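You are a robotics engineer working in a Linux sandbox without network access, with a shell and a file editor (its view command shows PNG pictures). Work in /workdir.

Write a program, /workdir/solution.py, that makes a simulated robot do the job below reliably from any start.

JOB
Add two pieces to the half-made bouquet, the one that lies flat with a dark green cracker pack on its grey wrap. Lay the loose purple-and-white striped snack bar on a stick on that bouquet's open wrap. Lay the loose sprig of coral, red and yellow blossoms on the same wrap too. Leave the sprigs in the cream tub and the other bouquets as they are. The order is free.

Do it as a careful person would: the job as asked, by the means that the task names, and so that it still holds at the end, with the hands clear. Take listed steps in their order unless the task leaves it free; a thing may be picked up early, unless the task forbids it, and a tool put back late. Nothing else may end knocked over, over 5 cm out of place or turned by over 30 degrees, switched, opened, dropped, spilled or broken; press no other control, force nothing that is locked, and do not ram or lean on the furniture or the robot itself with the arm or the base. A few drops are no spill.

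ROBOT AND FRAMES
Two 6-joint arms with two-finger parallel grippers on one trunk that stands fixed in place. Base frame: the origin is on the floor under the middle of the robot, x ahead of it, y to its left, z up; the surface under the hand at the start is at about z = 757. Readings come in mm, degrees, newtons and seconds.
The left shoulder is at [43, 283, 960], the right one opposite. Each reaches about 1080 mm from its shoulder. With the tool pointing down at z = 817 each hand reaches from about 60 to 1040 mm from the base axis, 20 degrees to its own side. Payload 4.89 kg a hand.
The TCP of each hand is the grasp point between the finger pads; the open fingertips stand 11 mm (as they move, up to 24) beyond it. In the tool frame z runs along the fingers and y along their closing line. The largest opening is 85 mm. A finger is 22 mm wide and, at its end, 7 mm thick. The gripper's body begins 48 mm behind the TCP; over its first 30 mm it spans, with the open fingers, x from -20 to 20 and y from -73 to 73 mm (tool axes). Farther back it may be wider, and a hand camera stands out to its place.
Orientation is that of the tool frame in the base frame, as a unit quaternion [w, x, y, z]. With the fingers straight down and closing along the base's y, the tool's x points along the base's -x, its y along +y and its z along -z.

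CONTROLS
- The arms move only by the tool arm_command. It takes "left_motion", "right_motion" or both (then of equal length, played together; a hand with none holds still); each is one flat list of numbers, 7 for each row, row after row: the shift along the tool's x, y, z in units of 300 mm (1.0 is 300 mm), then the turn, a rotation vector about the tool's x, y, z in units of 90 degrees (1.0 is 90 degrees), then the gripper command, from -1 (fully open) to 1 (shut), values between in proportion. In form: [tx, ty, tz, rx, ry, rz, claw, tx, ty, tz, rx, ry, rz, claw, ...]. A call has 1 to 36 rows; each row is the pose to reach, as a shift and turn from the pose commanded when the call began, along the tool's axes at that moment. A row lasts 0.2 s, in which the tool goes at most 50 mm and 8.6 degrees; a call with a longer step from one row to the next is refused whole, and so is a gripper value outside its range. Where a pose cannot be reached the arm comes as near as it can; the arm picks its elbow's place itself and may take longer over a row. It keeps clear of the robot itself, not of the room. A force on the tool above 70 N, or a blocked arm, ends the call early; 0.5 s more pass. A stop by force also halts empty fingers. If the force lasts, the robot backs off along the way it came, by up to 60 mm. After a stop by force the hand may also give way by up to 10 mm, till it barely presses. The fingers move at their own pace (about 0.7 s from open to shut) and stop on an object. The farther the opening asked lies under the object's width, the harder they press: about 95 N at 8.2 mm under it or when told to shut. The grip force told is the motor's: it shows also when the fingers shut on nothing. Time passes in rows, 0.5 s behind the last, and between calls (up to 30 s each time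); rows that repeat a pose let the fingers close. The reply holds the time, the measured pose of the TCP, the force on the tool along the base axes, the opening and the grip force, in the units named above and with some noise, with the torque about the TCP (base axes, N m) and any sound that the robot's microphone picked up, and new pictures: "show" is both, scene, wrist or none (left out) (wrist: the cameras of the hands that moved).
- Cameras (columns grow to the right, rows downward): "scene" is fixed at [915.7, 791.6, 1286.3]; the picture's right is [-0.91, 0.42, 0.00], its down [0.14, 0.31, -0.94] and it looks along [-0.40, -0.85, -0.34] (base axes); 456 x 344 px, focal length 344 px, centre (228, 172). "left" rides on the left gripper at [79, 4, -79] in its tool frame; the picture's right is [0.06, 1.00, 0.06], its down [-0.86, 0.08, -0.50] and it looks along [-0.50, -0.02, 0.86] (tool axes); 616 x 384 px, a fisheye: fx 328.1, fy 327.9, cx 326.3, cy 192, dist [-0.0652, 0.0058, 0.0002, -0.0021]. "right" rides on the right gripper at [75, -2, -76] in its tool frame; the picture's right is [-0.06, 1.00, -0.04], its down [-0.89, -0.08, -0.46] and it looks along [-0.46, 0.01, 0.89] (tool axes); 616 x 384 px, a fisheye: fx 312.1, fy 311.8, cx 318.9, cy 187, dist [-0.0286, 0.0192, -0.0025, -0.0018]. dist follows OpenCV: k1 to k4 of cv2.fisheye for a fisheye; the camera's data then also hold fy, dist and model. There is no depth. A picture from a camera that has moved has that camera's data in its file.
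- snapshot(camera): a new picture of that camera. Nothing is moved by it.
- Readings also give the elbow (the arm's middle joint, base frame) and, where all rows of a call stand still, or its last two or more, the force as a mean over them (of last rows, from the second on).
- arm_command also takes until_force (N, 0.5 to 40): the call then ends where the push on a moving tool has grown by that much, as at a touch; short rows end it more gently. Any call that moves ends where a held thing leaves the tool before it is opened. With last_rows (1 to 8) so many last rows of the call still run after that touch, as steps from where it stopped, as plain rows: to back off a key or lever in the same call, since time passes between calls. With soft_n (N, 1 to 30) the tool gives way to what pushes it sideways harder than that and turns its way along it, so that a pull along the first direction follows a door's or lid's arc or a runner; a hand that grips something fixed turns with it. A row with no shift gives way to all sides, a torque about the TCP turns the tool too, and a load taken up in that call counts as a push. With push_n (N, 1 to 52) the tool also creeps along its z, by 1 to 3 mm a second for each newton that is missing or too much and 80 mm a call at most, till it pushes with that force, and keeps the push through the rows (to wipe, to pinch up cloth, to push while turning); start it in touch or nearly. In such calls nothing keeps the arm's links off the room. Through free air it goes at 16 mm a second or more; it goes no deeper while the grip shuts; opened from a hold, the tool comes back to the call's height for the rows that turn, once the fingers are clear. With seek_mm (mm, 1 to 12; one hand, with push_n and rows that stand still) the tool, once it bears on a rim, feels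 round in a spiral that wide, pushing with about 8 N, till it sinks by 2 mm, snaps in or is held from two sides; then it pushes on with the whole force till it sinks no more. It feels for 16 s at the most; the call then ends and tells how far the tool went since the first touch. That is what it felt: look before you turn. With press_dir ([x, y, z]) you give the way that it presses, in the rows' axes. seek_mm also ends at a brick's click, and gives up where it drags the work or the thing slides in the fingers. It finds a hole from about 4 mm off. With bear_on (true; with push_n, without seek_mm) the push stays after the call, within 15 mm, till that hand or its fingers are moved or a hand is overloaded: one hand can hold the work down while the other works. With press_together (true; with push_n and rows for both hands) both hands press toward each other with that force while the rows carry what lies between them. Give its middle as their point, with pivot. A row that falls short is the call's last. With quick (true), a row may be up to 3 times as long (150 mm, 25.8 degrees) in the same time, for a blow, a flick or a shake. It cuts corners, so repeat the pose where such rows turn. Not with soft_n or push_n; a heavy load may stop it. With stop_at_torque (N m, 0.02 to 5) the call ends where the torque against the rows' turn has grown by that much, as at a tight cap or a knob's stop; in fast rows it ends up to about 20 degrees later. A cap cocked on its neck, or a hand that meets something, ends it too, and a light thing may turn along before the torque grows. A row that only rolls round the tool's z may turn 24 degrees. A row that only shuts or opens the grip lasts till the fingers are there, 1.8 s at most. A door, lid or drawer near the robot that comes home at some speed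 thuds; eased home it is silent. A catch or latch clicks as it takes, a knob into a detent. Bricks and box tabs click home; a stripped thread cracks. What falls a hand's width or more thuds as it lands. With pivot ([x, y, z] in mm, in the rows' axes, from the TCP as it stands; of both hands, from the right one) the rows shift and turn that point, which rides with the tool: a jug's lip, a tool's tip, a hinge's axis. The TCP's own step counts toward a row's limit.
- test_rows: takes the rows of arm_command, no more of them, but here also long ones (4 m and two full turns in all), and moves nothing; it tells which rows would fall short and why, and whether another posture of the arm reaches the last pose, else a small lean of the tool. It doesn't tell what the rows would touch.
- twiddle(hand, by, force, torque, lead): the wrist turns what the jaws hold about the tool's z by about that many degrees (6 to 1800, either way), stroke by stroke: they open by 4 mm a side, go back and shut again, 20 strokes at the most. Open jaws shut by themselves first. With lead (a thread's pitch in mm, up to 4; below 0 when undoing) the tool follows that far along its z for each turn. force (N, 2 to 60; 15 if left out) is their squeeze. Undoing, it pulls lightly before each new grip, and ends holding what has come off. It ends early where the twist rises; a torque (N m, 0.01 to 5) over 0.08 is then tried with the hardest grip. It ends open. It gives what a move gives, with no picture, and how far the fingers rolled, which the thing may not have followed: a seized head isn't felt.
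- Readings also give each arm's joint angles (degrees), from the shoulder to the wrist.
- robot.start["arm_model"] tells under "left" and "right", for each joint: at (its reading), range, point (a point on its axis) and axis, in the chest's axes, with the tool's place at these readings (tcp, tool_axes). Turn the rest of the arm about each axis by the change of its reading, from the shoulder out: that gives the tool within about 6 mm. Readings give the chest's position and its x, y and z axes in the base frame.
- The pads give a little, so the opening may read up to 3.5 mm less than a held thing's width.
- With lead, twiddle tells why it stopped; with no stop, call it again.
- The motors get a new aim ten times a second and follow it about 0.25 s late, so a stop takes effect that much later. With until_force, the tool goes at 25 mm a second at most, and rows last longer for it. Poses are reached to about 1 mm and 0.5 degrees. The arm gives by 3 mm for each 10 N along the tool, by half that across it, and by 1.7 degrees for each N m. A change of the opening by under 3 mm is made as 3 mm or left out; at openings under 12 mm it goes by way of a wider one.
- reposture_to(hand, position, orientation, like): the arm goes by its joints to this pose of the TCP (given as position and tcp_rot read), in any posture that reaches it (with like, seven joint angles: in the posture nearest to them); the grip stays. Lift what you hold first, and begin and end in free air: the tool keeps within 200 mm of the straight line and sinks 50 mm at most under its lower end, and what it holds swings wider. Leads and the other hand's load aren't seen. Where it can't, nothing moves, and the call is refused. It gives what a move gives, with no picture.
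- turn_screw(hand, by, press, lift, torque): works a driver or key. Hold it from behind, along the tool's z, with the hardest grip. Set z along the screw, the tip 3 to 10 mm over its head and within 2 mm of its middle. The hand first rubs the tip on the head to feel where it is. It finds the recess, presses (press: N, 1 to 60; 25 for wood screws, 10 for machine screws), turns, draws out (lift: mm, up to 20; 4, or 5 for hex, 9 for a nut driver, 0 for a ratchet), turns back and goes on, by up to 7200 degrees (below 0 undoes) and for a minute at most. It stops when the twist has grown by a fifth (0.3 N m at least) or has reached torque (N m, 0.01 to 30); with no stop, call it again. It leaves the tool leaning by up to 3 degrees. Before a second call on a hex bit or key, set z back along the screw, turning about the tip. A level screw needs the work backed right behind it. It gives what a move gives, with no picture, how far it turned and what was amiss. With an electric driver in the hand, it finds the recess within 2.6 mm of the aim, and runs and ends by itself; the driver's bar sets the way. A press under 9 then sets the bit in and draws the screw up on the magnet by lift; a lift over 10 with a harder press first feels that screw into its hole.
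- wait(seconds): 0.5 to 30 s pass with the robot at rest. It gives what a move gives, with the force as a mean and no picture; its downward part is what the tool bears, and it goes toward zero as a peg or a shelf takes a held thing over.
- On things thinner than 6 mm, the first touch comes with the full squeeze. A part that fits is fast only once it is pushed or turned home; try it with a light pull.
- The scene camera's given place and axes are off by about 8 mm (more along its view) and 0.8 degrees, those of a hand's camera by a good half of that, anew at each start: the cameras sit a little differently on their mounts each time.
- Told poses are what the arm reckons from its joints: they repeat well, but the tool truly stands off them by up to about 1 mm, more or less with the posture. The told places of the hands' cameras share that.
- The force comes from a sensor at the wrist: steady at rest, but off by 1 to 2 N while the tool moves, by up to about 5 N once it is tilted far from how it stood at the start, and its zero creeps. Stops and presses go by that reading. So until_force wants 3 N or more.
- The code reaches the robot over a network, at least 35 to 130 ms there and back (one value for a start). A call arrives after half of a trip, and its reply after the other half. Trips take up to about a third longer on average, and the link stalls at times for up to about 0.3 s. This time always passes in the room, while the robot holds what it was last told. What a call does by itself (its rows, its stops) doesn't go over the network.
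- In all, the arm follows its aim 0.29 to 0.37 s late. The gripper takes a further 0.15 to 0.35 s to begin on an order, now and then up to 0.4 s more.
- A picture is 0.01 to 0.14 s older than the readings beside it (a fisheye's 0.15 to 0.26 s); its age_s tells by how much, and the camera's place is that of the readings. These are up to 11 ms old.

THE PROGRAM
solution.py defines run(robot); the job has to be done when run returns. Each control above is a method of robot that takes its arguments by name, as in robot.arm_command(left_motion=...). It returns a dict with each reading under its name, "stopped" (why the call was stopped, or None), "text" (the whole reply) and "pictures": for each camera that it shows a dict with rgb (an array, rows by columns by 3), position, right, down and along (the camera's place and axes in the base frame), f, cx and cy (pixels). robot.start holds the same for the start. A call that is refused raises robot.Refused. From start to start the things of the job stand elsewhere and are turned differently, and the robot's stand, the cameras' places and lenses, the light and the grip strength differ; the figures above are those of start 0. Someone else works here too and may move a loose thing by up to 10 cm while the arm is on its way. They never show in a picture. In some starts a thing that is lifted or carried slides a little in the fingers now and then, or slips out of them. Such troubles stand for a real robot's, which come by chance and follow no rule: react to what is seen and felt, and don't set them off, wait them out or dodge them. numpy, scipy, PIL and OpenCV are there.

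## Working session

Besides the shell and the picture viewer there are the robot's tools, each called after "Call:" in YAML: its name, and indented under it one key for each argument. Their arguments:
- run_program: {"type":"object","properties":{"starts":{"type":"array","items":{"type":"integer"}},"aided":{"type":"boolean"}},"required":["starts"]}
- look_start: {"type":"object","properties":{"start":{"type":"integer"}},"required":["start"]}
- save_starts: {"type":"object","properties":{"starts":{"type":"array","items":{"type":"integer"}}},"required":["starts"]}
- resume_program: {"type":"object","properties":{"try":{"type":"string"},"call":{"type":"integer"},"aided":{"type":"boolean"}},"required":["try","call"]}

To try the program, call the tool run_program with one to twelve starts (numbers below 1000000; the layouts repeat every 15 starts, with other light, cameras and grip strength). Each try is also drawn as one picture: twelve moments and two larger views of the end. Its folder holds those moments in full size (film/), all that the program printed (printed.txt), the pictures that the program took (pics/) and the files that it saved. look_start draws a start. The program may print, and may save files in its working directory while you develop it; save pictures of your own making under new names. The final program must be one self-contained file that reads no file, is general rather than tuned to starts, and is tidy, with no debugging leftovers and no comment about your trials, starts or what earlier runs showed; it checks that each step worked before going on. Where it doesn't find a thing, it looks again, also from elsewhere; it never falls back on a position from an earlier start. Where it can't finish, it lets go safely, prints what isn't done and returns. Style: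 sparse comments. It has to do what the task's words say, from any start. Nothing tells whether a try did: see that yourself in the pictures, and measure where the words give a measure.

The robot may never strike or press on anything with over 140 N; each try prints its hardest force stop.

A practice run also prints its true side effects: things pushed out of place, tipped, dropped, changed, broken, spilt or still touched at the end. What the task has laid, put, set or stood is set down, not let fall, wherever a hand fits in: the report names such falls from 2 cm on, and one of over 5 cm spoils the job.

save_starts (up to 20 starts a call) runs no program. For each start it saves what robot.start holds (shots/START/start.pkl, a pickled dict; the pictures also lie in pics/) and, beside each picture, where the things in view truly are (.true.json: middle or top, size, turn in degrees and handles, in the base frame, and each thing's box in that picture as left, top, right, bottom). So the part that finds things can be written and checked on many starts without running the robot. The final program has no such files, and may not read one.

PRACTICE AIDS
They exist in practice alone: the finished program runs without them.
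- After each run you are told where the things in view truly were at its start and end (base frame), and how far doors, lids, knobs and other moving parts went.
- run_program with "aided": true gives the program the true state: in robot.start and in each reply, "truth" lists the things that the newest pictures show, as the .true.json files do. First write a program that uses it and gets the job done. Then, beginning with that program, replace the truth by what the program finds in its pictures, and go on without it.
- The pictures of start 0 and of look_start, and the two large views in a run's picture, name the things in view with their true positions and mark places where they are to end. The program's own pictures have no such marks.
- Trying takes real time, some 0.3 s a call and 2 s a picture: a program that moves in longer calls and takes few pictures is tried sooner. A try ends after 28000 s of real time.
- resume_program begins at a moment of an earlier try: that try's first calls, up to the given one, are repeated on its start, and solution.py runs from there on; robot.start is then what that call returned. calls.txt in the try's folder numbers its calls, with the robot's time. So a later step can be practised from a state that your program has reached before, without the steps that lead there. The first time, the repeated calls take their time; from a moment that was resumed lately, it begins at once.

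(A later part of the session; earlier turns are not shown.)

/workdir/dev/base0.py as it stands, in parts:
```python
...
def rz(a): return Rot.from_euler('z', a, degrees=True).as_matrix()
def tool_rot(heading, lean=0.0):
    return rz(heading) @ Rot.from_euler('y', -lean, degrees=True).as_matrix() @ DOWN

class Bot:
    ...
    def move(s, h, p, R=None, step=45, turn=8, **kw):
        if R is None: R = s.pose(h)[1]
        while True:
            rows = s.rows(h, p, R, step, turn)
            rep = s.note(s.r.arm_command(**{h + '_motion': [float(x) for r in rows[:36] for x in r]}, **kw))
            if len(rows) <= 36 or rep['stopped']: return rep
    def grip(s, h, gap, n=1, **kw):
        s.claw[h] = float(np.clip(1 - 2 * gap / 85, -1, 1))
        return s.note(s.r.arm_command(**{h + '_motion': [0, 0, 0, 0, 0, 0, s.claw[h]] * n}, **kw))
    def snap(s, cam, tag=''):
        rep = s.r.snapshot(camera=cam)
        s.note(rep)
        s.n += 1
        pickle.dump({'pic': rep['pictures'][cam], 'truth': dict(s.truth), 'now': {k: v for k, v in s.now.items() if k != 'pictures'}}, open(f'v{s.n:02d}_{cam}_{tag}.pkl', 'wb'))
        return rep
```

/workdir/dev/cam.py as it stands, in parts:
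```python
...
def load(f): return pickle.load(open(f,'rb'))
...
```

View /workdir/t.png

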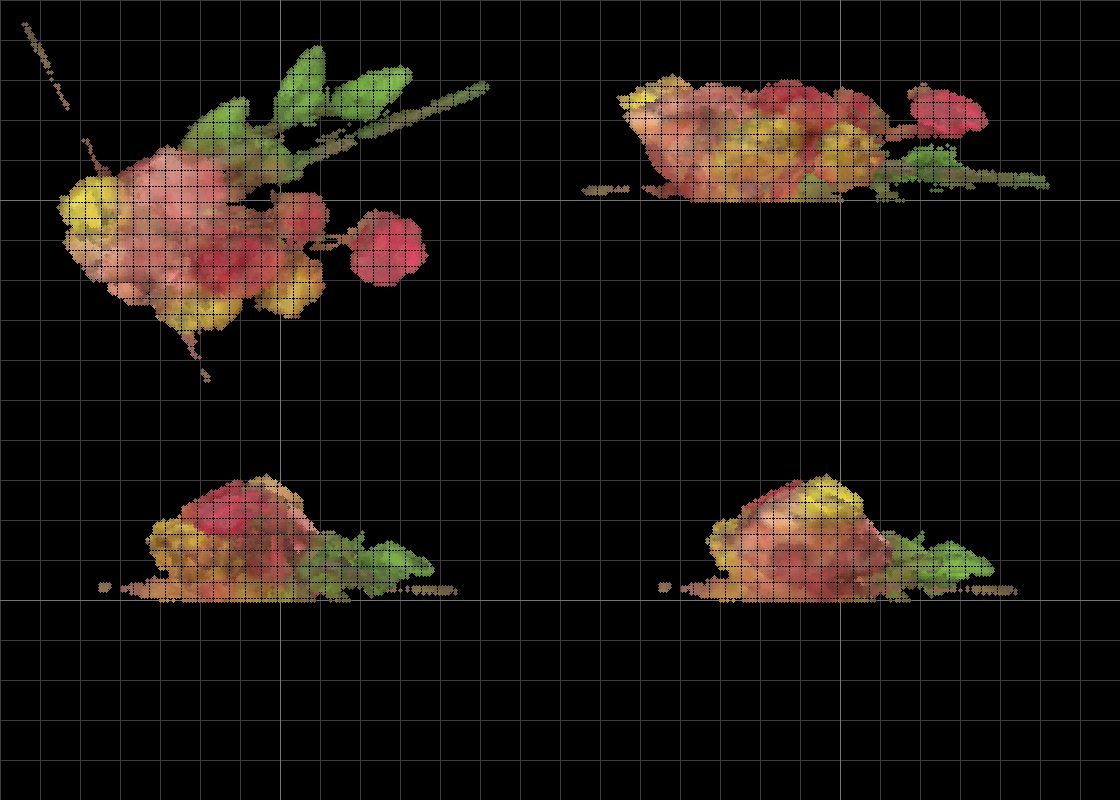

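```bash
cd /workdir; cat > dev/ex6.py <<'E'
def outer(h, l): return tool_rot(h, l) @ rz(180)
def ext(g): return 24 - (57 - np.sqrt(57**2 - (g / 2 - 5.5)**2))
SP, BAR = 'coral blossom sprig', 'coconut bar on a stick'
def run(robot):
    b = Bot(robot)
    bar = b.truth[BAR]; bq = b.truth['half-made bouquet']
    z0 = bar['foot_top_z'][0]; S = bq['size'][2] / 344
    key = int(np.argmin([abs(robot.start['left_position'][0] - x) for x in (654.5, 577.3, 587.5, 644.0)]))
    b.move('left', [400, 550, 1100], tool_rot(0, 0))
    b.move('right', [500, -100, 1000], tool_rot(-30, 0))
    if key == 2: b.move('right', [500, -100, 1000], tool_rot(70, 0))
    def st(n): t = b.truth[n]; return [int(x) for x in t['centre']], int(t['yaw']), t['tilt']
    for xy, dh, lean, clear in TESTS[key]:
        name = SP; gap = 85
        t = b.truth[name]
        if t['tilt'] > 30: break
        g = np.array(t['centre']) + rz(t['yaw']) @ [xy[0] * S, xy[1] * S, 0]; hd = t['yaw'] + dh
        R = outer(hd, lean); L = np.radians(lean); e = ext(68)
        fw = e * np.sin(L) - 11 * np.cos(L) + 3 if lean else 0
        p = g - rz(hd) @ [fw, 0, 0]; p[2] = z0 + clear + e * np.cos(L) + 11 * abs(np.sin(L))
        b.claw['right'] = -1
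        b.move('right', p + [0, 0, 50], R)
        rep = b.move('right', p, R, step=15)
        print('==', xy, dh, lean, clear, 'down', st(name), rep['right_wrist_force'][2]); gap = 79; log = []
        while gap > 45:
            gap -= 3.5
            rep = b.grip('right', gap)
            log.append((rep['right_finger_gap'], round(rep['right_finger_force']), st(name)[2]))
            if rep['right_finger_force'] > 12 or st(name)[2] > 40: break
        rep = b.move('right', p + [0, 0, 30], R, step=15); print(log, 'lift', rep['right_finger_gap'], rep['right_finger_force'], bool(rep['stopped']), st(name), end=' ')
        if rep['right_finger_force'] > 5:
            rep = b.grip('right', gap, n=15); print('hold', rep['right_finger_gap'], rep['right_finger_force'], st(name), end=' ')
        b.snap('right', 'lift')
        b.move('right', p, R, step=10)
        b.grip('right', 85)
        rep = b.move('right', p + [0, 0, 50], R); print()
E
cat dev/base0.py dev/ex6.py > solution.py; cat >> solution.py <<'E'
TESTS = [[((6.5, 4.5), -6, 0, 2), ((-4, 4.5), 5, 0, 2), ((15, 4.5), -6, 0, 2), ((-3, 2), 22, 0, 2), ((6.5, 4.5), -6, 0, 6)],
 [((6.5, 4.5), -6, 30, 1), ((0, 4.5), -6, 30, 1), ((13, 4.5), -6, 30, 1), ((-3, 2), 22, 30, 1), ((-6, 3), 10, 30, 1)],
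 [((6.5, 4.5), 174, 30, 1), ((0, 4.5), 174, 30, 1), ((13, 4.5), 174, 30, 1), ((-3, 2), 202, 30, 1), ((-6, 3), 190, 30, 1)], []]
E
```

```text
(no output)
```

Call:
run_program:
  starts: [9,24,39]
  aided: true

```text
start 9: the program ran to its end; ended at 104 s after 69 calls; force stops 0; side effects: none; picture: runs/009_start9/film.png
truly, at the start (base frame, mm): coconut bar on a stick middle [515.0, 134.0, 778.0], turned -158.0 degrees; half-made bouquet middle [1050.0, 67.0, 793.0], turned -22.0 degrees; coral blossom sprig middle [400.0, -62.0, 784.0], turned 159.0 degrees; orange carrying handle middle [610.0, -214.0, 842.0], turned to -0.0 degrees (shut 0.0, open 95.0); craft case lid middle [600.0, -211.0, 830.0], turned to -0.0 degrees (shut 0.0, open 112.0); orange clasp middle [545.0, -195.0, 814.0], turned to -0.0 degrees (shut 0.0, open 80.0); craft case middle [598.0, -210.0, 796.0], turned -106.0 degrees; torn carton flap middle [772.0, 472.0, 771.0], turned -87.0 degrees; cream film offcut middle [724.0, -251.0, 770.0], its own corners [[715.0, -235.0, 770.0], [723.0, -269.0, 770.0], [732.0, -267.0, 770.0], [724.0, -233.0, 770.0]], 100% lying open; pink film offcut middle [719.0, -211.0, 770.0], its own corners [[711.0, -204.0, 770.0], [716.0, -221.0, 770.0], [727.0, -219.0, 770.0], [723.0, -201.0, 770.0]], 100% lying open; card trimming middle [737.0, -264.0, 772.0], turned 85.0 degrees; beige film offcut middle [712.0, -178.0, 770.0], its own corners [[701.0, -165.0, 770.0], [709.0, -195.0, 770.0], [722.0, -192.0, 770.0], [715.0, -161.0, 770.0]], 100% lying open; card trimming middle [739.0, -239.0, 772.0], turned -9.0 degrees; card trimming middle [734.0, -214.0, 772.0], turned -16.0 degrees; piece of cardboard middle [850.0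, 388.0, 771.0], turned -84.0 degrees; card trimming middle [750.0, -263.0, 772.0], turned 63.0 degrees
truly, at the end (base frame, mm): coconut bar on a stick middle [515.0, 134.0, 778.0], turned -158.0 degrees; half-made bouquet middle [1050.0, 67.0, 793.0], turned -22.0 degrees; coral blossom sprig middle [388.0, -63.0, 784.0], turned 154.0 degrees; craft case lid middle [600.0, -211.0, 830.0], turned to -0.0 degrees (shut 0.0, open 112.0); craft case middle [598.0, -210.0, 796.0], turned -106.0 degrees; orange carrying handle middle [610.0, -214.0, 842.0], turned to -0.0 degrees (shut 0.0, open 95.0); beige film offcut middle [712.0, -178.0, 770.0], its own corners [[701.0, -165.0, 770.0], [709.0, -195.0, 770.0], [722.0, -192.0, 770.0], [715.0, -161.0, 770.0]], 100% lying open; card trimming middle [721.0, -151.0, 772.0], turned 73.0 degrees; card trimming middle [739.0, -136.0, 772.0], turned 37.0 degrees; pink film offcut middle [719.0, -211.0, 770.0], its own corners [[711.0, -204.0, 770.0], [716.0, -221.0, 770.0], [727.0, -219.0, 770.0], [723.0, -201.0, 770.0]], 100% lying open; card trimming middle [739.0, -176.0, 772.0], turned -14.0 degrees; card trimming middle [734.0, -214.0, 772.0], turned -16.0 degrees; card trimming middle [751.0, -160.0, 772.0], turned -45.0 degrees; green film offcut middle [754.0, -167.0, 770.0], its own corners [[733.0, -150.0, 771.0], [748.0, -193.0, 770.0], [775.0, -185.0, 771.0], [760.0, -140.0, 770.0]], 100% lying open; card trimming middle [745.0, -191.0, 773.0], turned 1.0 degrees; cream film offcut middle [724.0, -251.0, 770.0], its own corners [[715.0, -235.0, 770.0], [723.0, -269.0, 770.0], [732.0, -267.0, 770.0], [724.0, -233.0, 770.0]], 100% lying open
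truly, parts that move: orange carrying handle turns from 0 (shut) to 95 (open) degrees: -0 at the start, -0 to -0 on the way, -0 at the end; craft case lid turns from 0 (shut) to 112 (open) degrees: -0 at the start, -0 to -0 on the way, -0 at the end; orange clasp turns from 0 (shut) to 80 (open) degrees: -0 at the start, -0 to -0 on the way, -0 at the end
== (6.5, 4.5) -6 0 2 down ([400, -62, 784], 159, 13) -0.3
[(76.4, 0, 14), (72.4, 0, 16), (67.2, 0, 33), (64.8, 1, 41)] lift 64.5 0.0 False ([396, -65, 784], 156, 13) 
== (-4, 4.5) 5 0 2 down ([398, -62, 784], 155, 13) -0.6
[(75.3, 0, 14), (72.4, 0, 15), (68.3, 0, 16), (65.1, 0, 13), (61.3, 0, 12), (55.9, 0, 15), (53.7, 0, 21), (49.7, 0, 40), (46.7, 1, 44)] lift 46.7 0.3 False ([393, -74, 822], 142, 43) 
== (15, 4.5) -6 0 2 down ([396, -67, 784], 146, 13) -0.3
[(75.3, 0, 14), (72.4, 0, 19), (68.3, 0, 30), (63.7, 1, 43)] lift 66.4 0.1 False ([394, -65, 784], 152, 13) 
== (-3, 2) 22 0 2 down ([394, -65, 784], 152, 13) 0.2
[(75.3, 0, 13), (72.4, 0, 13), (68.3, 0, 14), (65.1, 0, 14), (61.3, 0, 14), (58.3, 0, 12), (52.4, 1, 21), (50.5, 1, 18), (46.7, 1, 29), (42.9, 1, 39)] lift 42.9 0.2 False ([399, -76, 824], 157, 39) 
== (6.5, 4.5) -6 0 6 down ([392, -65, 784], 158, 13) -0.4
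[(75.9, 0, 13), (72.1, 0, 14), (69.1, 0, 16), (66.4, 1, 20), (62.4, 2, 44)] lift 62.1 0.1 False ([391, -66, 784], 160, 9)

start 24: the program ran to its end; ended at 107 s after 79 calls; force stops 0; side effects: none; picture: runs/009_start24/film.png
truly, at the start (base frame, mm): coconut bar on a stick middle [515.0, 134.0, 778.0], turned -158.0 degrees; half-made bouquet middle [1050.0, 67.0, 793.0], turned -22.0 degrees; coral blossom sprig middle [399.0, -61.0, 784.0], turned 159.0 degrees; orange carrying handle middle [610.0, -214.0, 842.0], turned to -0.0 degrees (shut 0.0, open 95.0); craft case lid middle [600.0, -211.0, 830.0], turned to -0.0 degrees (shut 0.0, open 112.0); orange clasp middle [545.0, -195.0, 814.0], turned to -0.0 degrees (shut 0.0, open 80.0); craft case middle [598.0, -210.0, 796.0], turned -106.0 degrees; beige film offcut middle [712.0, -178.0, 770.0], its own corners [[701.0, -165.0, 770.0], [709.0, -195.0, 770.0], [722.0, -192.0, 770.0], [715.0, -161.0, 770.0]], 100% lying open; card trimming middle [721.0, -151.0, 772.0], turned 73.0 degrees; pink film offcut middle [719.0, -211.0, 770.0], its own corners [[711.0, -204.0, 770.0], [716.0, -221.0, 770.0], [727.0, -219.0, 770.0], [723.0, -201.0, 770.0]], 100% lying open; card trimming middle [734.0, -214.0, 772.0], turned -16.0 degrees; card trimming middle [739.0, -136.0, 772.0], turned 37.0 degrees; cream film offcut middle [724.0, -251.0, 770.0], its own corners [[715.0, -235.0, 770.0], [723.0, -269.0, 770.0], [732.0, -267.0, 770.0], [724.0, -233.0, 770.0]], 100% lying open; card trimming middle [745.0, -191.0, 773.0], turned 1.0 degrees; card trimming middle [751.0, -160.0, 772.0], turned -45.0 degrees; green film offcut middle [754.0, -167.0, 770.0], its own corners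 [[733.0, -150.0, 771.0], [748.0, -193.0, 770.0], [775.0, -185.0, 771.0], [760.0, -140.0, 770.0]], 100% lying open
truly, at the end (base frame, mm): coconut bar on a stick middle [515.0, 134.0, 778.0], turned -158.0 degrees; half-made bouquet middle [1050.0, 67.0, 793.0], turned -22.0 degrees; coral blossom sprig middle [328.0, -35.0, 784.0], turned 112.0 degrees; orange clasp middle [545.0, -195.0, 814.0], turned to -0.0 degrees (shut 0.0, open 80.0); craft case lid middle [600.0, -211.0, 830.0], turned to -0.0 degrees (shut 0.0, open 112.0); craft case middle [598.0, -210.0, 796.0], turned -106.0 degrees; orange carrying handle middle [610.0, -214.0, 842.0], turned to -0.0 degrees (shut 0.0, open 95.0); card trimming middle [721.0, -151.0, 772.0], turned 73.0 degrees; beige film offcut middle [712.0, -178.0, 770.0], its own corners [[701.0, -165.0, 770.0], [709.0, -195.0, 770.0], [722.0, -192.0, 770.0], [715.0, -161.0, 770.0]], 100% lying open; card trimming middle [739.0, -136.0, 772.0], turned 37.0 degrees; pink film offcut middle [719.0, -211.0, 770.0], its own corners [[711.0, -204.0, 770.0], [716.0, -221.0, 770.0], [727.0, -219.0, 770.0], [723.0, -201.0, 770.0]], 100% lying open; card trimming middle [751.0, -160.0, 772.0], turned -45.0 degrees; card trimming middle [734.0, -214.0, 772.0], turned -16.0 degrees; green film offcut middle [754.0, -167.0, 770.0], its own corners [[733.0, -150.0, 771.0], [748.0, -193.0, 770.0], [775.0, -185.0, 771.0], [760.0, -140.0, 770.0]], 100% lying open; card trimming middle [745.0, -191.0, 773.0], turned 1.0 degrees; cream film offcut middle [724.0, -251.0, 770.0], its own corners [[715.0, -235.0, 770.0], [723.0, -269.0, 770.0], [732.0, -267.0, 770.0], [724.0, -233.0, 770.0]], 100% lying open
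truly, parts that move: orange carrying handle turns from 0 (shut) to 95 (open) degrees: -0 at the start, -0 to -0 on the way, -0 at the end; craft case lid turns from 0 (shut) to 112 (open) degrees: -0 at the start, -0 to -0 on the way, -0 at the end; orange clasp turns from 0 (shut) to 80 (open) degrees: -0 at the start, -0 to -0 on the way, -0 at the end
== (6.5, 4.5) -6 30 1 down ([399, -61, 784], 159, 13) 0.9
[(76.4, 0, 13), (72.6, 0, 13), (69.2, 0, 13), (65.4, 1, 14), (60.4, 1, 19), (57.8, 1, 31), (53.6, 1, 45)] lift 53.6 0.0 False ([388, -67, 791], 135, 36) 
== (0, 4.5) -6 30 1 down ([383, -61, 784], 143, 13) 0.1
[(75.2, 0, 13), (72.6, 0, 13), (68.4, 0, 13), (65.4, 0, 13), (61.2, 0, 13), (57.8, 1, 18), (53.6, 0, 65)] lift 53.6 0.1 False ([371, -58, 795], 117, 50) 
== (13, 4.5) -6 30 1 down ([380, -43, 798], 96, 47) 0.1
[(75.2, 0, 13), (72.6, 0, 13), (68.4, 0, 13), (65.4, 0, 13), (61.6, 1, 13), (57.8, 0, 24), (53.6, 1, 40), (51.3, 2, 34), (47.1, 0, 50)] lift 47.1 0.0 False ([353, -36, 793], 98, 43) 
== (-3, 2) 22 30 1 down ([352, -33, 784], 100, 13) -0.1
[(76.0, 0, 13), (71.8, 0, 13), (69.2, 0, 13), (65.4, 0, 13), (61.9, 0, 13), (58.1, 0, 22), (54.0, 1, 30), (50.5, 1, 38), (47.1, 1, 49)] lift 47.1 0.2 False ([340, -35, 793], 113, 42) 
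== (-6, 3) 10 30 1 down ([341, -37, 784], 108, 13) 0.6
[(75.2, 0, 13), (72.6, 0, 13), (68.4, 0, 13), (65.4, 0, 13), (61.2, 0, 13), (57.8, 1, 17), (53.6, 1, 23), (50.9, 1, 31), (46.7, 1, 39), (43.3, 1, 46)] lift 42.9 0.6 False ([331, -37, 820], 106, 44)

start 39: the program ran to its end; ended at 103 s after 77 calls; force stops 0; side effects: none; picture: runs/009_start39/film.png
truly, at the start (base frame, mm): coconut bar on a stick middle [515.0, 134.0, 778.0], turned -158.0 degrees; half-made bouquet middle [1050.0, 67.0, 793.0], turned -22.0 degrees; coral blossom sprig middle [400.0, -62.0, 784.0], turned 158.0 degrees; orange carrying handle middle [610.0, -214.0, 842.0], turned to -0.0 degrees (shut 0.0, open 95.0); craft case lid middle [600.0, -211.0, 830.0], turned to -0.0 degrees (shut 0.0, open 112.0); orange clasp middle [545.0, -195.0, 814.0], turned to -0.0 degrees (shut 0.0, open 80.0); craft case middle [598.0, -210.0, 796.0], turned -106.0 degrees; beige film offcut middle [712.0, -178.0, 770.0], its own corners [[701.0, -165.0, 770.0], [709.0, -195.0, 770.0], [722.0, -192.0, 770.0], [715.0, -161.0, 770.0]], 100% lying open; pink film offcut middle [719.0, -211.0, 770.0], its own corners [[711.0, -204.0, 770.0], [716.0, -221.0, 770.0], [727.0, -219.0, 770.0], [723.0, -201.0, 770.0]], 100% lying open; cream film offcut middle [724.0, -251.0, 770.0], its own corners [[715.0, -235.0, 770.0], [723.0, -269.0, 770.0], [732.0, -267.0, 770.0], [724.0, -233.0, 770.0]], 100% lying open; card trimming middle [721.0, -151.0, 772.0], turned 73.0 degrees; card trimming middle [737.0, -264.0, 772.0], turned 85.0 degrees; card trimming middle [745.0, -191.0, 773.0], turned 1.0 degrees; card trimming middle [739.0, -136.0, 772.0], turned 37.0 degrees; green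 film offcut middle [754.0, -167.0, 770.0], its own corners [[733.0, -150.0, 771.0], [748.0, -193.0, 770.0], [775.0, -185.0, 771.0], [760.0, -140.0, 770.0]], 100% lying open; card trimming middle [751.0, -160.0, 772.0], turned -45.0 degrees
truly, at the end (base frame, mm): coconut bar on a stick middle [515.0, 134.0, 778.0], turned -158.0 degrees; half-made bouquet middle [1050.0, 67.0, 793.0], turned -22.0 degrees; coral blossom sprig middle [409.0, -97.0, 784.0], turned 125.0 degrees; orange clasp middle [545.0, -195.0, 814.0], turned to -0.0 degrees (shut 0.0, open 80.0); craft case lid middle [600.0, -211.0, 830.0], turned to -0.0 degrees (shut 0.0, open 112.0); craft case middle [598.0, -210.0, 796.0], turned -106.0 degrees; orange carrying handle middle [610.0, -214.0, 842.0], turned to -0.0 degrees (shut 0.0, open 95.0); beige film offcut middle [712.0, -178.0, 770.0], its own corners [[701.0, -165.0, 770.0], [709.0, -195.0, 770.0], [722.0, -192.0, 770.0], [715.0, -161.0, 770.0]], 100% lying open; card trimming middle [721.0, -151.0, 772.0], turned 73.0 degrees; pink film offcut middle [719.0, -211.0, 770.0], its own corners [[711.0, -204.0, 770.0], [716.0, -221.0, 770.0], [727.0, -219.0, 770.0], [723.0, -201.0, 770.0]], 100% lying open; card trimming middle [739.0, -136.0, 772.0], turned 37.0 degrees; cream film offcut middle [724.0, -251.0, 770.0], its own corners [[715.0, -235.0, 770.0], [723.0, -269.0, 770.0], [732.0, -267.0, 770.0], [724.0, -233.0, 770.0]], 100% lying open; card trimming middle [751.0, -160.0, 772.0], turned -45.0 degrees; green film offcut middle [754.0, -167.0, 770.0], its own corners [[733.0, -150.0, 771.0], [748.0, -193.0, 770.0], [775.0, -185.0, 771.0], [760.0, -140.0, 770.0]], 100% lying open; card trimming middle [745.0, -191.0, 773.0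], turned 1.0 degrees; card trimming middle [737.0, -264.0, 772.0], turned 85.0 degrees
truly, parts that move: orange carrying handle turns from 0 (shut) to 95 (open) degrees: -0 at the start, -0 to -0 on the way, -0 at the end; craft case lid turns from 0 (shut) to 112 (open) degrees: -0 at the start, -0 to -0 on the way, -0 at the end; orange clasp turns from 0 (shut) to 80 (open) degrees: -0 at the start, -0 to -0 on the way, -0 at the end
== (6.5, 4.5) 174 30 1 down ([400, -62, 784], 158, 13) -1.2
[(76.3, 0, 18), (72.0, 0, 20), (69.1, 0, 26), (65.3, 0, 35), (61.2, 1, 46)] lift 61.2 0.0 False ([406, -60, 784], 156, 7) 
== (0, 4.5) 174 30 1 down ([405, -61, 784], 158, 14) -0.2
[(76.1, 0, 20), (72.0, 0, 20), (69.1, 0, 27), (65.3, 0, 31), (61.9, 0, 40), (58.1, 0, 46)] lift 58.1 0.0 False ([409, -73, 794], 151, 45) 
== (13, 4.5) 174 30 1 down ([409, -63, 784], 145, 13) -0.4
[(76.1, 0, 18), (72.0, 0, 19), (69.1, 0, 23), (65.3, 0, 21), (61.9, 0, 17), (58.1, 0, 16), (54.0, 0, 19), (51.1, 2, 15), (47.5, 1, 14), (46.3, 25, 14)] lift 43.7 0.0 True ([418, -94, 789], 118, 28) 
== (-3, 2) 202 30 1 down ([418, -95, 784], 127, 14) -0.7
[(75.1, 0, 13), (72.5, 0, 13), (69.1, 0, 13), (65.3, 0, 14), (62.4, 0, 16), (57.1, 1, 26), (54.5, 2, 32), (50.4, 1, 37), (47.5, 1, 47)] lift 47.5 0.6 False ([409, -104, 795], 136, 51) 
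== (-6, 3) 190 30 1 down ([412, -96, 784], 130, 13) -0.8
[(75.1, 0, 18), (72.5, 0, 20), (68.4, 0, 18), (65.3, 0, 18), (61.7, 1, 21), (57.6, 1, 28), (54.7, 1, 32), (50.9, 1, 40), (47.3, 2, 50)] lift 46.8 0.0 False ([405, -107, 795], 130, 53)
```

```bash
cd /workdir; cat > dev/ex7.py <<'E'
def outer(h, l): return tool_rot(h, l) @ rz(180)
def ext(g): return 24 - (57 - np.sqrt(57**2 - (g / 2 - 5.5)**2))
SP, BAR = 'coral blossom sprig', 'coconut bar on a stick'
def run(robot):
    b = Bot(robot)
    bar = b.truth[BAR]; bq = b.truth['half-made bouquet']
    z0 = bar['foot_top_z'][0]; S = bq['size'][2] / 344
    key = int(np.argmin([abs(robot.start['left_position'][0] - x) for x in (654.5, 577.3, 587.5, 644.0)]))
    b.move('left', [400, 550, 1100], tool_rot(0, 0))
    b.move('right', [500, -100, 1000], tool_rot(-30, 0))
    if key == 2: b.move('right', [500, -100, 1000], tool_rot(70, 0))
    def st(n): t = b.truth[n]; return [int(x) for x in t['centre']], int(t['yaw']), t['tilt']
    def gr(rep): return rep['right_finger_gap'], round(rep['right_finger_force'])
    for xy, dh, lean, clear, target in TESTS[key]:
        name = SP
        t = b.truth[name]; m = -1 if t['tilt'] > 90 else 1
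        g = np.array(t['centre']) + rz(t['yaw']) @ [xy[0] * S, m * xy[1] * S, 0]; hd = t['yaw'] + m * dh
        R = outer(hd, lean); L = np.radians(lean); e = ext(30)
        fw = e * np.sin(L) - 11 * np.cos(L) + 3 if lean else 0
        p = g - rz(hd) @ [fw, 0, 0]; p[2] = z0 + clear + e * np.cos(L) + 11 * abs(np.sin(L))
        b.claw['right'] = -1
        b.move('right', p + [0, 0, 50], R)
        rep = b.move('right', p, R, step=15)
        print('==', xy, dh, lean, clear, target, 'down', st(name), end=' ')
        rep = b.grip('right', target, n=3); print('shut', gr(rep), st(name), end=' ')
        rep = b.move('right', p + [0, 0, 30], R, step=15)
        if rep['right_finger_gap'] > 5:
            rep = b.grip('right', target, n=10); print('hold', gr(rep), st(name), end=' ')
        b.snap('right', 'lift')
        b.move('right', p, R, step=10)
        b.grip('right', 85)
        rep = b.move('right', p + [0, 0, 50], R); print()
E
cat dev/base0.py dev/ex7.py > solution.py; cat >> solution.py <<'E'
TESTS = [[((6.5, 4.5), -6, 0, 0, 0), ((-4, 4.5), 5, 0, 0, 0), ((-3, 2), 22, 0, 0, 0), ((-15, -1), 15, 0, 0, 0), ((-25, -5), 5, 0, 0, 0), ((-3, 2), 22, 0, 0, 45), ((-3, 2), 22, 0, 0, 20)],
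 [((6.5, 4.5), -6, 30, 0, 0), ((-4, 4.5), 5, 30, 0, 0), ((-3, 2), 22, 30, 0, 0), ((-15, -1), 15, 30, 0, 0), ((-25, -5), 5, 30, 0, 0), ((10, 6), 22, 30, 0, 0), ((-3, 2), 22, 30, 0, 20)],
 [], []]
E
```

```text
(no output)
```

Call:
run_program:
  starts: [9,24]
  aided: true

```text
start 9: the program ran to its end; ended at 96 s after 64 calls; force stops 1, the hardest at 70 N; side effects: none; picture: runs/010_start9/film.png
truly, at the start (base frame, mm): coconut bar on a stick middle [515.0, 134.0, 778.0], turned -158.0 degrees; half-made bouquet middle [1050.0, 67.0, 793.0], turned -22.0 degrees; coral blossom sprig middle [400.0, -62.0, 784.0], turned 159.0 degrees; orange carrying handle middle [610.0, -214.0, 842.0], turned to -0.0 degrees (shut 0.0, open 95.0); craft case lid middle [600.0, -211.0, 830.0], turned to -0.0 degrees (shut 0.0, open 112.0); orange clasp middle [545.0, -195.0, 814.0], turned to -0.0 degrees (shut 0.0, open 80.0); craft case middle [598.0, -210.0, 796.0], turned -106.0 degrees; torn carton flap middle [772.0, 472.0, 771.0], turned -87.0 degrees; cream film offcut middle [724.0, -251.0, 770.0], its own corners [[715.0, -235.0, 770.0], [723.0, -269.0, 770.0], [732.0, -267.0, 770.0], [724.0, -233.0, 770.0]], 100% lying open; pink film offcut middle [719.0, -211.0, 770.0], its own corners [[711.0, -204.0, 770.0], [716.0, -221.0, 770.0], [727.0, -219.0, 770.0], [723.0, -201.0, 770.0]], 100% lying open; card trimming middle [737.0, -264.0, 772.0], turned 85.0 degrees; beige film offcut middle [712.0, -178.0, 770.0], its own corners [[701.0, -165.0, 770.0], [709.0, -195.0, 770.0], [722.0, -192.0, 770.0], [715.0, -161.0, 770.0]], 100% lying open; card trimming middle [739.0, -239.0, 772.0], turned -9.0 degrees; card trimming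 middle [734.0, -214.0, 772.0], turned -16.0 degrees; piece of cardboard middle [850.0, 388.0, 771.0], turned -84.0 degrees; card trimming middle [750.0, -263.0, 772.0], turned 63.0 degrees
truly, at the end (base frame, mm): coconut bar on a stick middle [515.0, 134.0, 778.0], turned -158.0 degrees; half-made bouquet middle [1050.0, 67.0, 793.0], turned -22.0 degrees; coral blossom sprig middle [367.0, -142.0, 784.0], turned 152.0 degrees; craft case lid middle [600.0, -211.0, 830.0], turned to -0.0 degrees (shut 0.0, open 112.0); craft case middle [598.0, -210.0, 796.0], turned -106.0 degrees; orange carrying handle middle [610.0, -214.0, 842.0], turned to -0.0 degrees (shut 0.0, open 95.0); beige film offcut middle [712.0, -178.0, 770.0], its own corners [[701.0, -165.0, 770.0], [709.0, -195.0, 770.0], [722.0, -192.0, 770.0], [715.0, -161.0, 770.0]], 100% lying open; card trimming middle [721.0, -151.0, 772.0], turned 73.0 degrees; pink film offcut middle [719.0, -211.0, 770.0], its own corners [[711.0, -204.0, 770.0], [716.0, -221.0, 770.0], [727.0, -219.0, 770.0], [723.0, -201.0, 770.0]], 100% lying open; cream film offcut middle [724.0, -251.0, 770.0], its own corners [[715.0, -235.0, 770.0], [723.0, -269.0, 770.0], [732.0, -267.0, 770.0], [724.0, -233.0, 770.0]], 100% lying open; card trimming middle [739.0, -136.0, 772.0], turned 37.0 degrees; card trimming middle [734.0, -214.0, 772.0], turned -16.0 degrees; card trimming middle [739.0, -176.0, 772.0], turned -14.0 degrees; card trimming middle [745.0, -191.0, 773.0], turned 1.0 degrees; card trimming middle [739.0, -239.0, 772.0], turned -9.0 degrees; green film offcut middle [754.0, -167.0, 770.0], its own corners [[733.0, -150.0, 771.0], [748.0, -193.0, 770.0], [775.0, -185.0, 771.0], [760.0, -140.0, 770.0]],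 100% lying open
truly, parts that move: orange carrying handle turns from 0 (shut) to 95 (open) degrees: -0 at the start, -0 to -0 on the way, -0 at the end; craft case lid turns from 0 (shut) to 112 (open) degrees: -0 at the start, -0 to -0 on the way, -0 at the end; orange clasp turns from 0 (shut) to 80 (open) degrees: -0 at the start, -0 to -0 on the way, -0 at the end
== (6.5, 4.5) -6 0 0 0 down ([400, -62, 784], 159, 13) shut (25.7, 63) ([400, -75, 798], 148, 98) hold (26.7, 61) ([400, -74, 817], 148, 98) 
== (-4, 4.5) 5 0 0 0 down ([398, -96, 780], 167, 171) shut (0.0, 42) ([398, -112, 780], 161, 163) 
== (-3, 2) 22 0 0 0 down ([382, -152, 780], 178, 170) shut (26.5, 59) ([386, -155, 799], 146, 90) hold (26.5, 59) ([387, -153, 828], 146, 90) 
== (-15, -1) 15 0 0 0 down ([400, -128, 784], 121, 13) shut (32.4, 60) ([398, -140, 799], 132, 53) hold (32.1, 60) ([398, -140, 828], 132, 53) 
== (-25, -5) 5 0 0 0 down ([394, -135, 784], 126, 13) shut (30.5, 61) ([394, -129, 792], 114, 49) hold (30.5, 61) ([395, -129, 820], 114, 49) 
== (-3, 2) 22 0 0 45 down ([382, -138, 784], 128, 13) shut (45.1, 0) ([376, -146, 796], 137, 22) hold (45.1, 1) ([376, -145, 827], 138, 22) 
== (-3, 2) 22 0 0 20 down ([370, -143, 784], 138, 13) shut (24.0, 30) ([375, -158, 800], 154, 81) hold (24.0, 28) ([376, -156, 829], 155, 84)

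start 24: the program ran to its end; ended at 99 s after 65 calls; force stops 0; side effects: none; picture: runs/010_start24/film.png
truly, at the start (base frame, mm): coconut bar on a stick middle [515.0, 134.0, 778.0], turned -158.0 degrees; half-made bouquet middle [1050.0, 67.0, 793.0], turned -22.0 degrees; coral blossom sprig middle [399.0, -61.0, 784.0], turned 159.0 degrees; orange carrying handle middle [610.0, -214.0, 842.0], turned to -0.0 degrees (shut 0.0, open 95.0); craft case lid middle [600.0, -211.0, 830.0], turned to -0.0 degrees (shut 0.0, open 112.0); orange clasp middle [545.0, -195.0, 814.0], turned to -0.0 degrees (shut 0.0, open 80.0); craft case middle [598.0, -210.0, 796.0], turned -106.0 degrees; beige film offcut middle [712.0, -178.0, 770.0], its own corners [[701.0, -165.0, 770.0], [709.0, -195.0, 770.0], [722.0, -192.0, 770.0], [715.0, -161.0, 770.0]], 100% lying open; card trimming middle [721.0, -151.0, 772.0], turned 73.0 degrees; pink film offcut middle [719.0, -211.0, 770.0], its own corners [[711.0, -204.0, 770.0], [716.0, -221.0, 770.0], [727.0, -219.0, 770.0], [723.0, -201.0, 770.0]], 100% lying open; card trimming middle [734.0, -214.0, 772.0], turned -16.0 degrees; card trimming middle [739.0, -136.0, 772.0], turned 37.0 degrees; cream film offcut middle [724.0, -251.0, 770.0], its own corners [[715.0, -235.0, 770.0], [723.0, -269.0, 770.0], [732.0, -267.0, 770.0], [724.0, -233.0, 770.0]], 100% lying open; card trimming middle [745.0, -191.0, 773.0], turned 1.0 degrees; card trimming middle [751.0, -160.0, 772.0], turned -45.0 degrees; green film offcut middle [754.0, -167.0, 770.0], its own corners [[733.0, -150.0, 771.0], [748.0, -193.0, 770.0], [775.0, -185.0, 771.0], [760.0, -140.0, 770.0]], 100% lying open
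truly, at the end (base frame, mm): coconut bar on a stick middle [515.0, 134.0, 778.0], turned -158.0 degrees; half-made bouquet middle [1050.0, 67.0, 793.0], turned -22.0 degrees; coral blossom sprig middle [364.0, -96.0, 784.0], turned -159.0 degrees; orange clasp middle [545.0, -195.0, 814.0], turned to -0.0 degrees (shut 0.0, open 80.0); craft case lid middle [600.0, -211.0, 830.0], turned to -0.0 degrees (shut 0.0, open 112.0); craft case middle [598.0, -210.0, 796.0], turned -106.0 degrees; orange carrying handle middle [610.0, -214.0, 842.0], turned to -0.0 degrees (shut 0.0, open 95.0); beige film offcut middle [712.0, -178.0, 770.0], its own corners [[701.0, -165.0, 770.0], [709.0, -195.0, 770.0], [722.0, -192.0, 770.0], [715.0, -161.0, 770.0]], 100% lying open; card trimming middle [721.0, -151.0, 772.0], turned 73.0 degrees; pink film offcut middle [719.0, -211.0, 770.0], its own corners [[711.0, -204.0, 770.0], [716.0, -221.0, 770.0], [727.0, -219.0, 770.0], [723.0, -201.0, 770.0]], 100% lying open; card trimming middle [739.0, -136.0, 772.0], turned 37.0 degrees; card trimming middle [734.0, -214.0, 772.0], turned -16.0 degrees; cream film offcut middle [724.0, -251.0, 770.0], its own corners [[715.0, -235.0, 770.0], [723.0, -269.0, 770.0], [732.0, -267.0, 770.0], [724.0, -233.0, 770.0]], 100% lying open; card trimming middle [751.0, -160.0, 772.0], turned -45.0 degrees; green film offcut middle [754.0, -167.0, 770.0], its own corners [[733.0, -150.0, 771.0], [748.0, -193.0, 770.0], [775.0, -185.0, 771.0], [760.0, -140.0, 770.0]], 100% lying open; card trimming middle [745.0, -191.0, 773.0], turned 1.0 degrees
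truly, parts that move: orange carrying handle turns from 0 (shut) to 95 (open) degrees: -0 at the start, -0 to -0 on the way, -0 at the end; craft case lid turns from 0 (shut) to 112 (open) degrees: -0 at the start, -0 to -0 on the way, -0 at the end; orange clasp turns from 0 (shut) to 80 (open) degrees: -0 at the start, -0 to -0 on the way, -0 at the end
== (6.5, 4.5) -6 30 0 0 down ([399, -61, 784], 159, 13) shut (31.9, 71) ([396, -66, 798], 147, 115) hold (31.9, 71) ([396, -62, 827], 147, 115) 
== (-4, 4.5) 5 30 0 0 down ([393, -62, 784], 140, 13) shut (26.2, 68) ([382, -72, 796], 139, 77) hold (26.2, 68) ([381, -72, 821], 140, 77) 
== (-3, 2) 22 30 0 0 down ([379, -66, 784], 145, 13) shut (35.3, 71) ([381, -76, 799], 152, 43) hold (35.3, 71) ([381, -76, 828], 152, 43) 
== (-15, -1) 15 30 0 0 down ([373, -69, 784], 160, 13) shut (26.2, 73) ([380, -72, 810], 172, 113) hold (26.2, 73) ([379, -73, 839], 172, 113) 
== (-25, -5) 5 30 0 0 down ([373, -74, 784], 170, 13) shut (25.8, 70) ([369, -78, 795], 166, 72) hold (25.8, 69) ([369, -79, 821], 166, 72) 
== (10, 6) 22 30 0 0 down ([366, -80, 784], 175, 13) shut (23.6, 67) ([370, -79, 797], -169, 82) hold (23.6, 66) ([370, -79, 826], -169, 83) 
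== (-3, 2) 22 30 0 20 down ([363, -85, 784], -176, 13) shut (35.0, 73) ([367, -88, 799], -167, 41) hold (35.0, 74) ([366, -87, 828], -167, 41)
```

```bash
cd /workdir; mkdir -p src; cat > src/a_head.py <<'E'
"""Lay the loose snack bar and the loose blossom sprig on the half-made bouquet.

Lengths are in mm and angles in degrees, in the base frame unless noted.
"""
from collections import namedtuple

import cv2
import numpy as np
from scipy.optimize import minimize
from scipy.spatial.transform import Rotation

# x, y: the grip point; z: the lowest corner of the shut fingers.
# The fingers lean towards the heading, with the camera on their upper side.
Pose = namedtuple("Pose", "x y z heading lean")
Seen = namedtuple("Seen", "xy angle scale score")


class GiveUp(Exception):
    pass


def unit(angle):
    return np.array([np.cos(np.radians(angle)), np.sin(np.radians(angle))])


def frame(angle):
    """Rows are the forward and the leftward axis of a level frame."""
    return np.array([unit(angle), unit(angle + 90)])


def bearing(vector):
    return float(np.degrees(np.arctan2(vector[1], vector[0])))


def signed(angle, period=360):
    return (angle + period / 2) % period - period / 2


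E
cat > src/c_arm.py <<'E'
# ------------------------------------------------------------------ arms

FULL_GAP = 85.0
TOUCH_FORCE = 4.0
HAND_LENGTH, WRIST_LINK, WRIST_OFFSET = 242.0, 100.0, 134.0
MIN_STRETCH, MAX_STRETCH = 215.0, 811.0
ROLL_MARGIN = 10.0


def tool_axes(pose):
    turn = Rotation.from_euler("ZYX", [pose.heading, -pose.lean, 180], degrees=True)
    return turn.as_matrix()


def tcp_offset(heading, lean):
    cos, sin = unit(lean)
    return np.append(-12 * sin * unit(heading), 24 * cos + 11 * sin)


def tcp(pose):
    return np.array(pose[:3]) + tcp_offset(pose.heading, pose.lean)


def tip_rise(gap, lean):
    """How much higher the fingertips stand at this opening than when shut."""
    return (57 - np.sqrt(57 ** 2 - (gap / 2 - 5.5) ** 2)) * unit(lean)[0]


class Arm:
    def __init__(self, robot, side):
        self.robot, self.side = robot, side
        self.state = robot.start
        self.asked_gap = FULL_GAP
        self.shoulder = np.add(robot.start["chest position"],
                               robot.start["arm_model"][side]["point"][0])

    @property
    def gap(self):
        return self.state[self.side + "_finger_gap"]

    @property
    def squeeze(self):
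        return self.state[self.side + "_finger_force"]

    def measured(self):
        axes = Rotation.from_quat(np.roll(self.state[self.side + "_tcp_rot"], -1)).as_matrix()
        return np.array(self.state[self.side + "_position"], float), axes

    @property
    def pose(self):
        position, axes = self.measured()
        heading = bearing(axes[:, 1]) + 90
        lean = bearing([-axes[2, 2], axes[:2, 2] @ unit(heading)])
        return Pose(*(position - tcp_offset(heading, lean)), heading, lean)

    def posture(self, pose):
        """The bearing of the arm's plane and the distance from shoulder to wrist."""
        along = tool_axes(pose)[:, 2]
        wrist = tcp(pose) - HAND_LENGTH * along - self.shoulder
        skew = np.degrees(np.arcsin(min(1.0, WRIST_OFFSET / np.hypot(*wrist[:2]))))
        plane = bearing(wrist) + (skew if self.side == "left" else -skew)
        normal = np.append(unit(plane + 90), 0)
        link = np.cross(along, normal)
        joint = wrist - (wrist @ normal) * normal - WRIST_LINK * link / np.linalg.norm(link)
        return plane, np.linalg.norm(joint)

    def reaches(self, pose):
        return MIN_STRETCH <= self.posture(pose)[1] <= MAX_STRETCH

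    def unwound(self, pose, margin=ROLL_MARGIN):
        """The pose with its heading brought within the range of the wrist's roll."""
        plane = self.posture(pose)[0]
        roll = np.clip((pose.heading - plane) % 360, margin, 360 - margin)
        return pose._replace(heading=plane + roll)

    def path(self, waypoints, step, turn):
        poses, last = [], np.array(self.unwound(self.pose, 0))
        for waypoint in waypoints:
            goal = np.array(self.unwound(waypoint))
            change = goal - last
            count = int(max(np.linalg.norm(change[:3]) / step, np.hypot(*change[3:]) / turn)) + 1
            for k in range(1, count + 1):
                pose = Pose(*(last + change * k / count))
                plane = self.posture(pose)[0]
                roll = np.clip(pose.heading - plane, ROLL_MARGIN - 2, 362 - ROLL_MARGIN)
                poses.append(pose._replace(heading=plane + roll))
            last = goal
        return poses

    def rows(self, poses):
        position, axes = self.measured()
        rows = []
        for pose in poses:
            turn = Rotation.from_matrix(axes.T @ tool_axes(pose)).as_rotvec(degrees=True)
            rows += [*(axes.T @ (tcp(pose) - position) / 300), *(turn / 90), self.claw()]
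        return {self.side + "_motion": [float(value) for value in rows]}

    def claw(self):
        return float(1 - 2 * self.asked_gap / FULL_GAP)

    def can_follow(self, *waypoints):
        if not all(self.reaches(pose) for pose in waypoints):
            return False
        try:
            reply = self.robot.test_rows(**self.rows(self.path(waypoints, 120, 25)))
        except self.robot.Refused:
            return False
        return "every row is in reach" in reply["text"]

    def go(self, *waypoints, step=42, turn=7.5, **options):
        """Returns why the move was stopped, or None."""
        poses = self.path(waypoints, step, turn)
        for first in range(0, len(poses), 36):
            self.state = self.robot.arm_command(**self.rows(poses[first:first + 36]), **options)
            if self.state["stopped"]:
                return self.state["stopped"]
        return None

    def go_to_height(self, z, **options):
        return self.go(self.pose._replace(z=z), **options)

    def rise_to(self, z, **options):
        return self.go_to_height(z, **options) if self.pose.z < z - 5 else None

    def feel_down(self, z):
        return self.go_to_height(z, step=2.5, until_force=TOUCH_FORCE)

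    def jaws(self, gap):
        self.asked_gap = float(np.clip(gap, 0, FULL_GAP))
        row = [0.0] * 6 + [self.claw()]
        self.state = self.robot.arm_command(**{self.side + "_motion": row * 2})

    def holds(self):
        return self.gap > 6 and self.squeeze > 8

    def look(self):
        self.state = self.robot.wait(seconds=0.5)
        picture = self.robot.snapshot(camera=self.side)["pictures"][self.side]
        return View(picture, *self.measured(), self.gap)


E
cat > dev/aid1.py <<'E'
import pickle
class View:
    def __init__(s, pic, position, axes, gap): s.d = dict(pic=pic, position=position, axes=axes, gap=gap)
NAMES = {'bar': 'coconut bar on a stick', 'sprig': 'coral blossom sprig', 'bq': 'half-made bouquet'}
def run(robot):
    L, R = Arm(robot, 'left'), Arm(robot, 'right')
    T = {}; n = [0]
    def tr(k):
        for st in sorted([robot.start, L.state, R.state], key=lambda s: s['clock']):
            for x in st['truth']: T[x['name']] = x
        return T[NAMES[k]]
    def st(k): t = tr(k); return [int(x) for x in t['centre']], int(t['yaw']), t['tilt']
    def snap(a, tag):
        v = a.look(); tr('bar'); n[0] += 1
        pickle.dump({**v.d, 'truth': dict(T), 'z0': z0}, open(f'v{n[0]:02d}_{a.side}_{tag}.pkl', 'wb'))
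    z0 = tr('bar')['foot_top_z'][0]; S = tr('bq')['size'][2] / 338
    R.go(Pose(420, -180, 1075, 180, 25)); snap(R, 'survey')
    L.go(Pose(420, 260, 1075, 180, 25)); snap(L, 'survey')
    L.go(Pose(400, 600, 1180, 180, 0))
    R.go(Pose(700, -70, z0 + 310, 180, 0)); snap(R, 'far')
    def where(k):
        t = tr(k); c = np.array(t['centre'][:2])
        if k == 'bar': return c + 55 * S * unit(t['yaw'] + 90), t['yaw'] - 90
        m = -1 if t['tilt'] > 90 else 1
        return c + np.array([-8, m]) * S @ frame(t['yaw']), t['yaw'] + 12 * m
    def target(k, flip):
        t = tr('bq'); A = t['yaw'] + 47
        ab = (0, -40) if k == 'sprig' else ((35, 25) if flip else (-45, 14))
        for back in range(0, 60 if k == 'sprig' else 21, 5):
            for lean in (30, 36, 42):
                xy = t['centre'][:2] + np.array([ab[0] - back, ab[1]]) * S @ frame(A)
                p = Pose(*xy, z0 + 15, A + 12, lean)
                p = p._replace(heading=max(p.heading, R.posture(p)[0] + 13))
                if R.reaches(p) and R.reaches(p._replace(z=z0)): return p
    for k in ('bar', 'sprig'):
      for attempt in range(4):
        R.rise_to(z0 + 110)
        xy, ang = where(k); plan = None
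        for flip in (180, 0):
            p = target(k, flip)
            if p is None: continue
            g = Pose(*xy, z0, ang + flip, p.lean)
            ok = R.can_follow(g._replace(z=z0 + 110), g)
            print(k, 'flip', flip, 'lean', p.lean, 'stretch', round(R.posture(g)[1]), ok)
            if R.reaches(g) and not ok: print(robot.test_rows(**R.rows(R.path([g._replace(z=z0 + 110), g], 120, 25)))['text'][:300])
            if ok: plan = p, g; break
        if not plan: break
        p, g = plan
        R.asked_gap = 70 if k == 'bar' else 85
        R.go(g._replace(z=z0 + 110)); snap(R, k + '_above')
        R.go(g._replace(z=z0 + 30), step=30); s = R.feel_down(z0 - 20)
        floor = R.pose.z + tip_rise(R.gap, g.lean)
        R.go(g._replace(z=floor + 1.5)); snap(R, k + '_down')
        if np.linalg.norm(where(k)[0] - xy) > 8: print('moved', st(k)); continue
        R.jaws(40 * S - 4 if k == 'bar' else 12)
        while R.squeeze < 20 and R.gap > 8: R.jaws(min(R.asked_gap - 3, R.gap - 4))
        print('floor %.1f' % (floor - z0), 'grip', R.gap, R.squeeze, st(k))
        t = tr('bq'); A = t['yaw'] + 47
        w1 = t['centre'][:2] + np.array([-420, 90]) * S @ frame(A); w2 = t['centre'][:2] + np.array([-300, 5]) * S @ frame(A)
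        w3 = np.array(p[:2]) - 110 * unit(A)
        s = R.go_to_height(z0 + 110, step=25) or R.go(Pose(*w1, z0 + 110, 70, p.lean), Pose(*w2, z0 + 110, p.heading + 10, p.lean), Pose(*w3, z0 + 110, p.heading, p.lean), step=35)
        if not s:
            snap(R, k + '_held'); print('held', R.gap, R.squeeze, st(k))
            s = R.go(p._replace(z=z0 + 60), p._replace(z=z0 + 40), step=20)
        if s or not R.holds():
            print('LOST', R.state['clock'], s, np.round(R.pose), R.gap, R.squeeze, st(k)); R.asked_gap = 85; R.go_to_height(z0 + 160); snap(R, k + '_lost'); continue
        s = R.feel_down(z0); print('down', round(R.pose.z - z0), np.round(np.subtract(R.pose[:2], p[:2])), st(k))
        R.jaws(R.gap + 12 if k == 'bar' else 85)
        R.go_to_height(z0 + 70, step=20)
        R.asked_gap = 85
        R.go(Pose(*(t['centre'][:2] - 90 * unit(A)), z0 + 170, p.heading, p.lean)); snap(R, k + '_placed')
        print('placed', st(k), np.round(frame(A) @ np.subtract(tr(k)['centre'], tr('bq')['centre'])[:2]), 'dz', tr(k)['centre'][2] - z0, st('bq'))
        break
    R.go(Pose(650, -250, z0 + 250, 40, 30))
E
cat src/a_head.py src/c_arm.py dev/aid1.py > solution.py; python3 -c "
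import solution as s, numpy as np, sys
sys.path.insert(0,'dev'); from base0 import *
print(np.abs(s.tool_axes(s.Pose(0,0,0,20,30))-tool_rot(20,30)@rz(180)).max())
class Rb: start=pickle.load(open('shots/0/start.pkl','rb'))
for h in ('left','right'):
    a=s.Arm(Rb,h); print(a.pose,a.posture(a.pose), Rb.start[h+'_joint angles'], np.sqrt(425**2+392.2**2+2*425*392.2*np.cos(np.radians(Rb.start[h+'_joint angles'][3]))))
"
```

```text
1.6653345369377348e-16
Pose(x=np.float64(664.3), y=np.float64(211.3), z=np.float64(1023.9000000000001), heading=180.0, lean=0.0) (np.float64(-6.947179496431229), np.float64(620.0658179072433)) [6.9, 19.2, 0.0, 81.3, 100.5, 90.0, 6.9] 620.380254074721
Pose(x=np.float64(576.1), y=np.float64(-452.0), z=np.float64(1065.6), heading=179.88540847917102, lean=0.0) (np.float64(-18.56358025604955), np.float64(545.5335916526981)) [-18.5, 1.6, 0.0, 96.2, 97.8, 90.0, -18.5] 546.2985399836641
```

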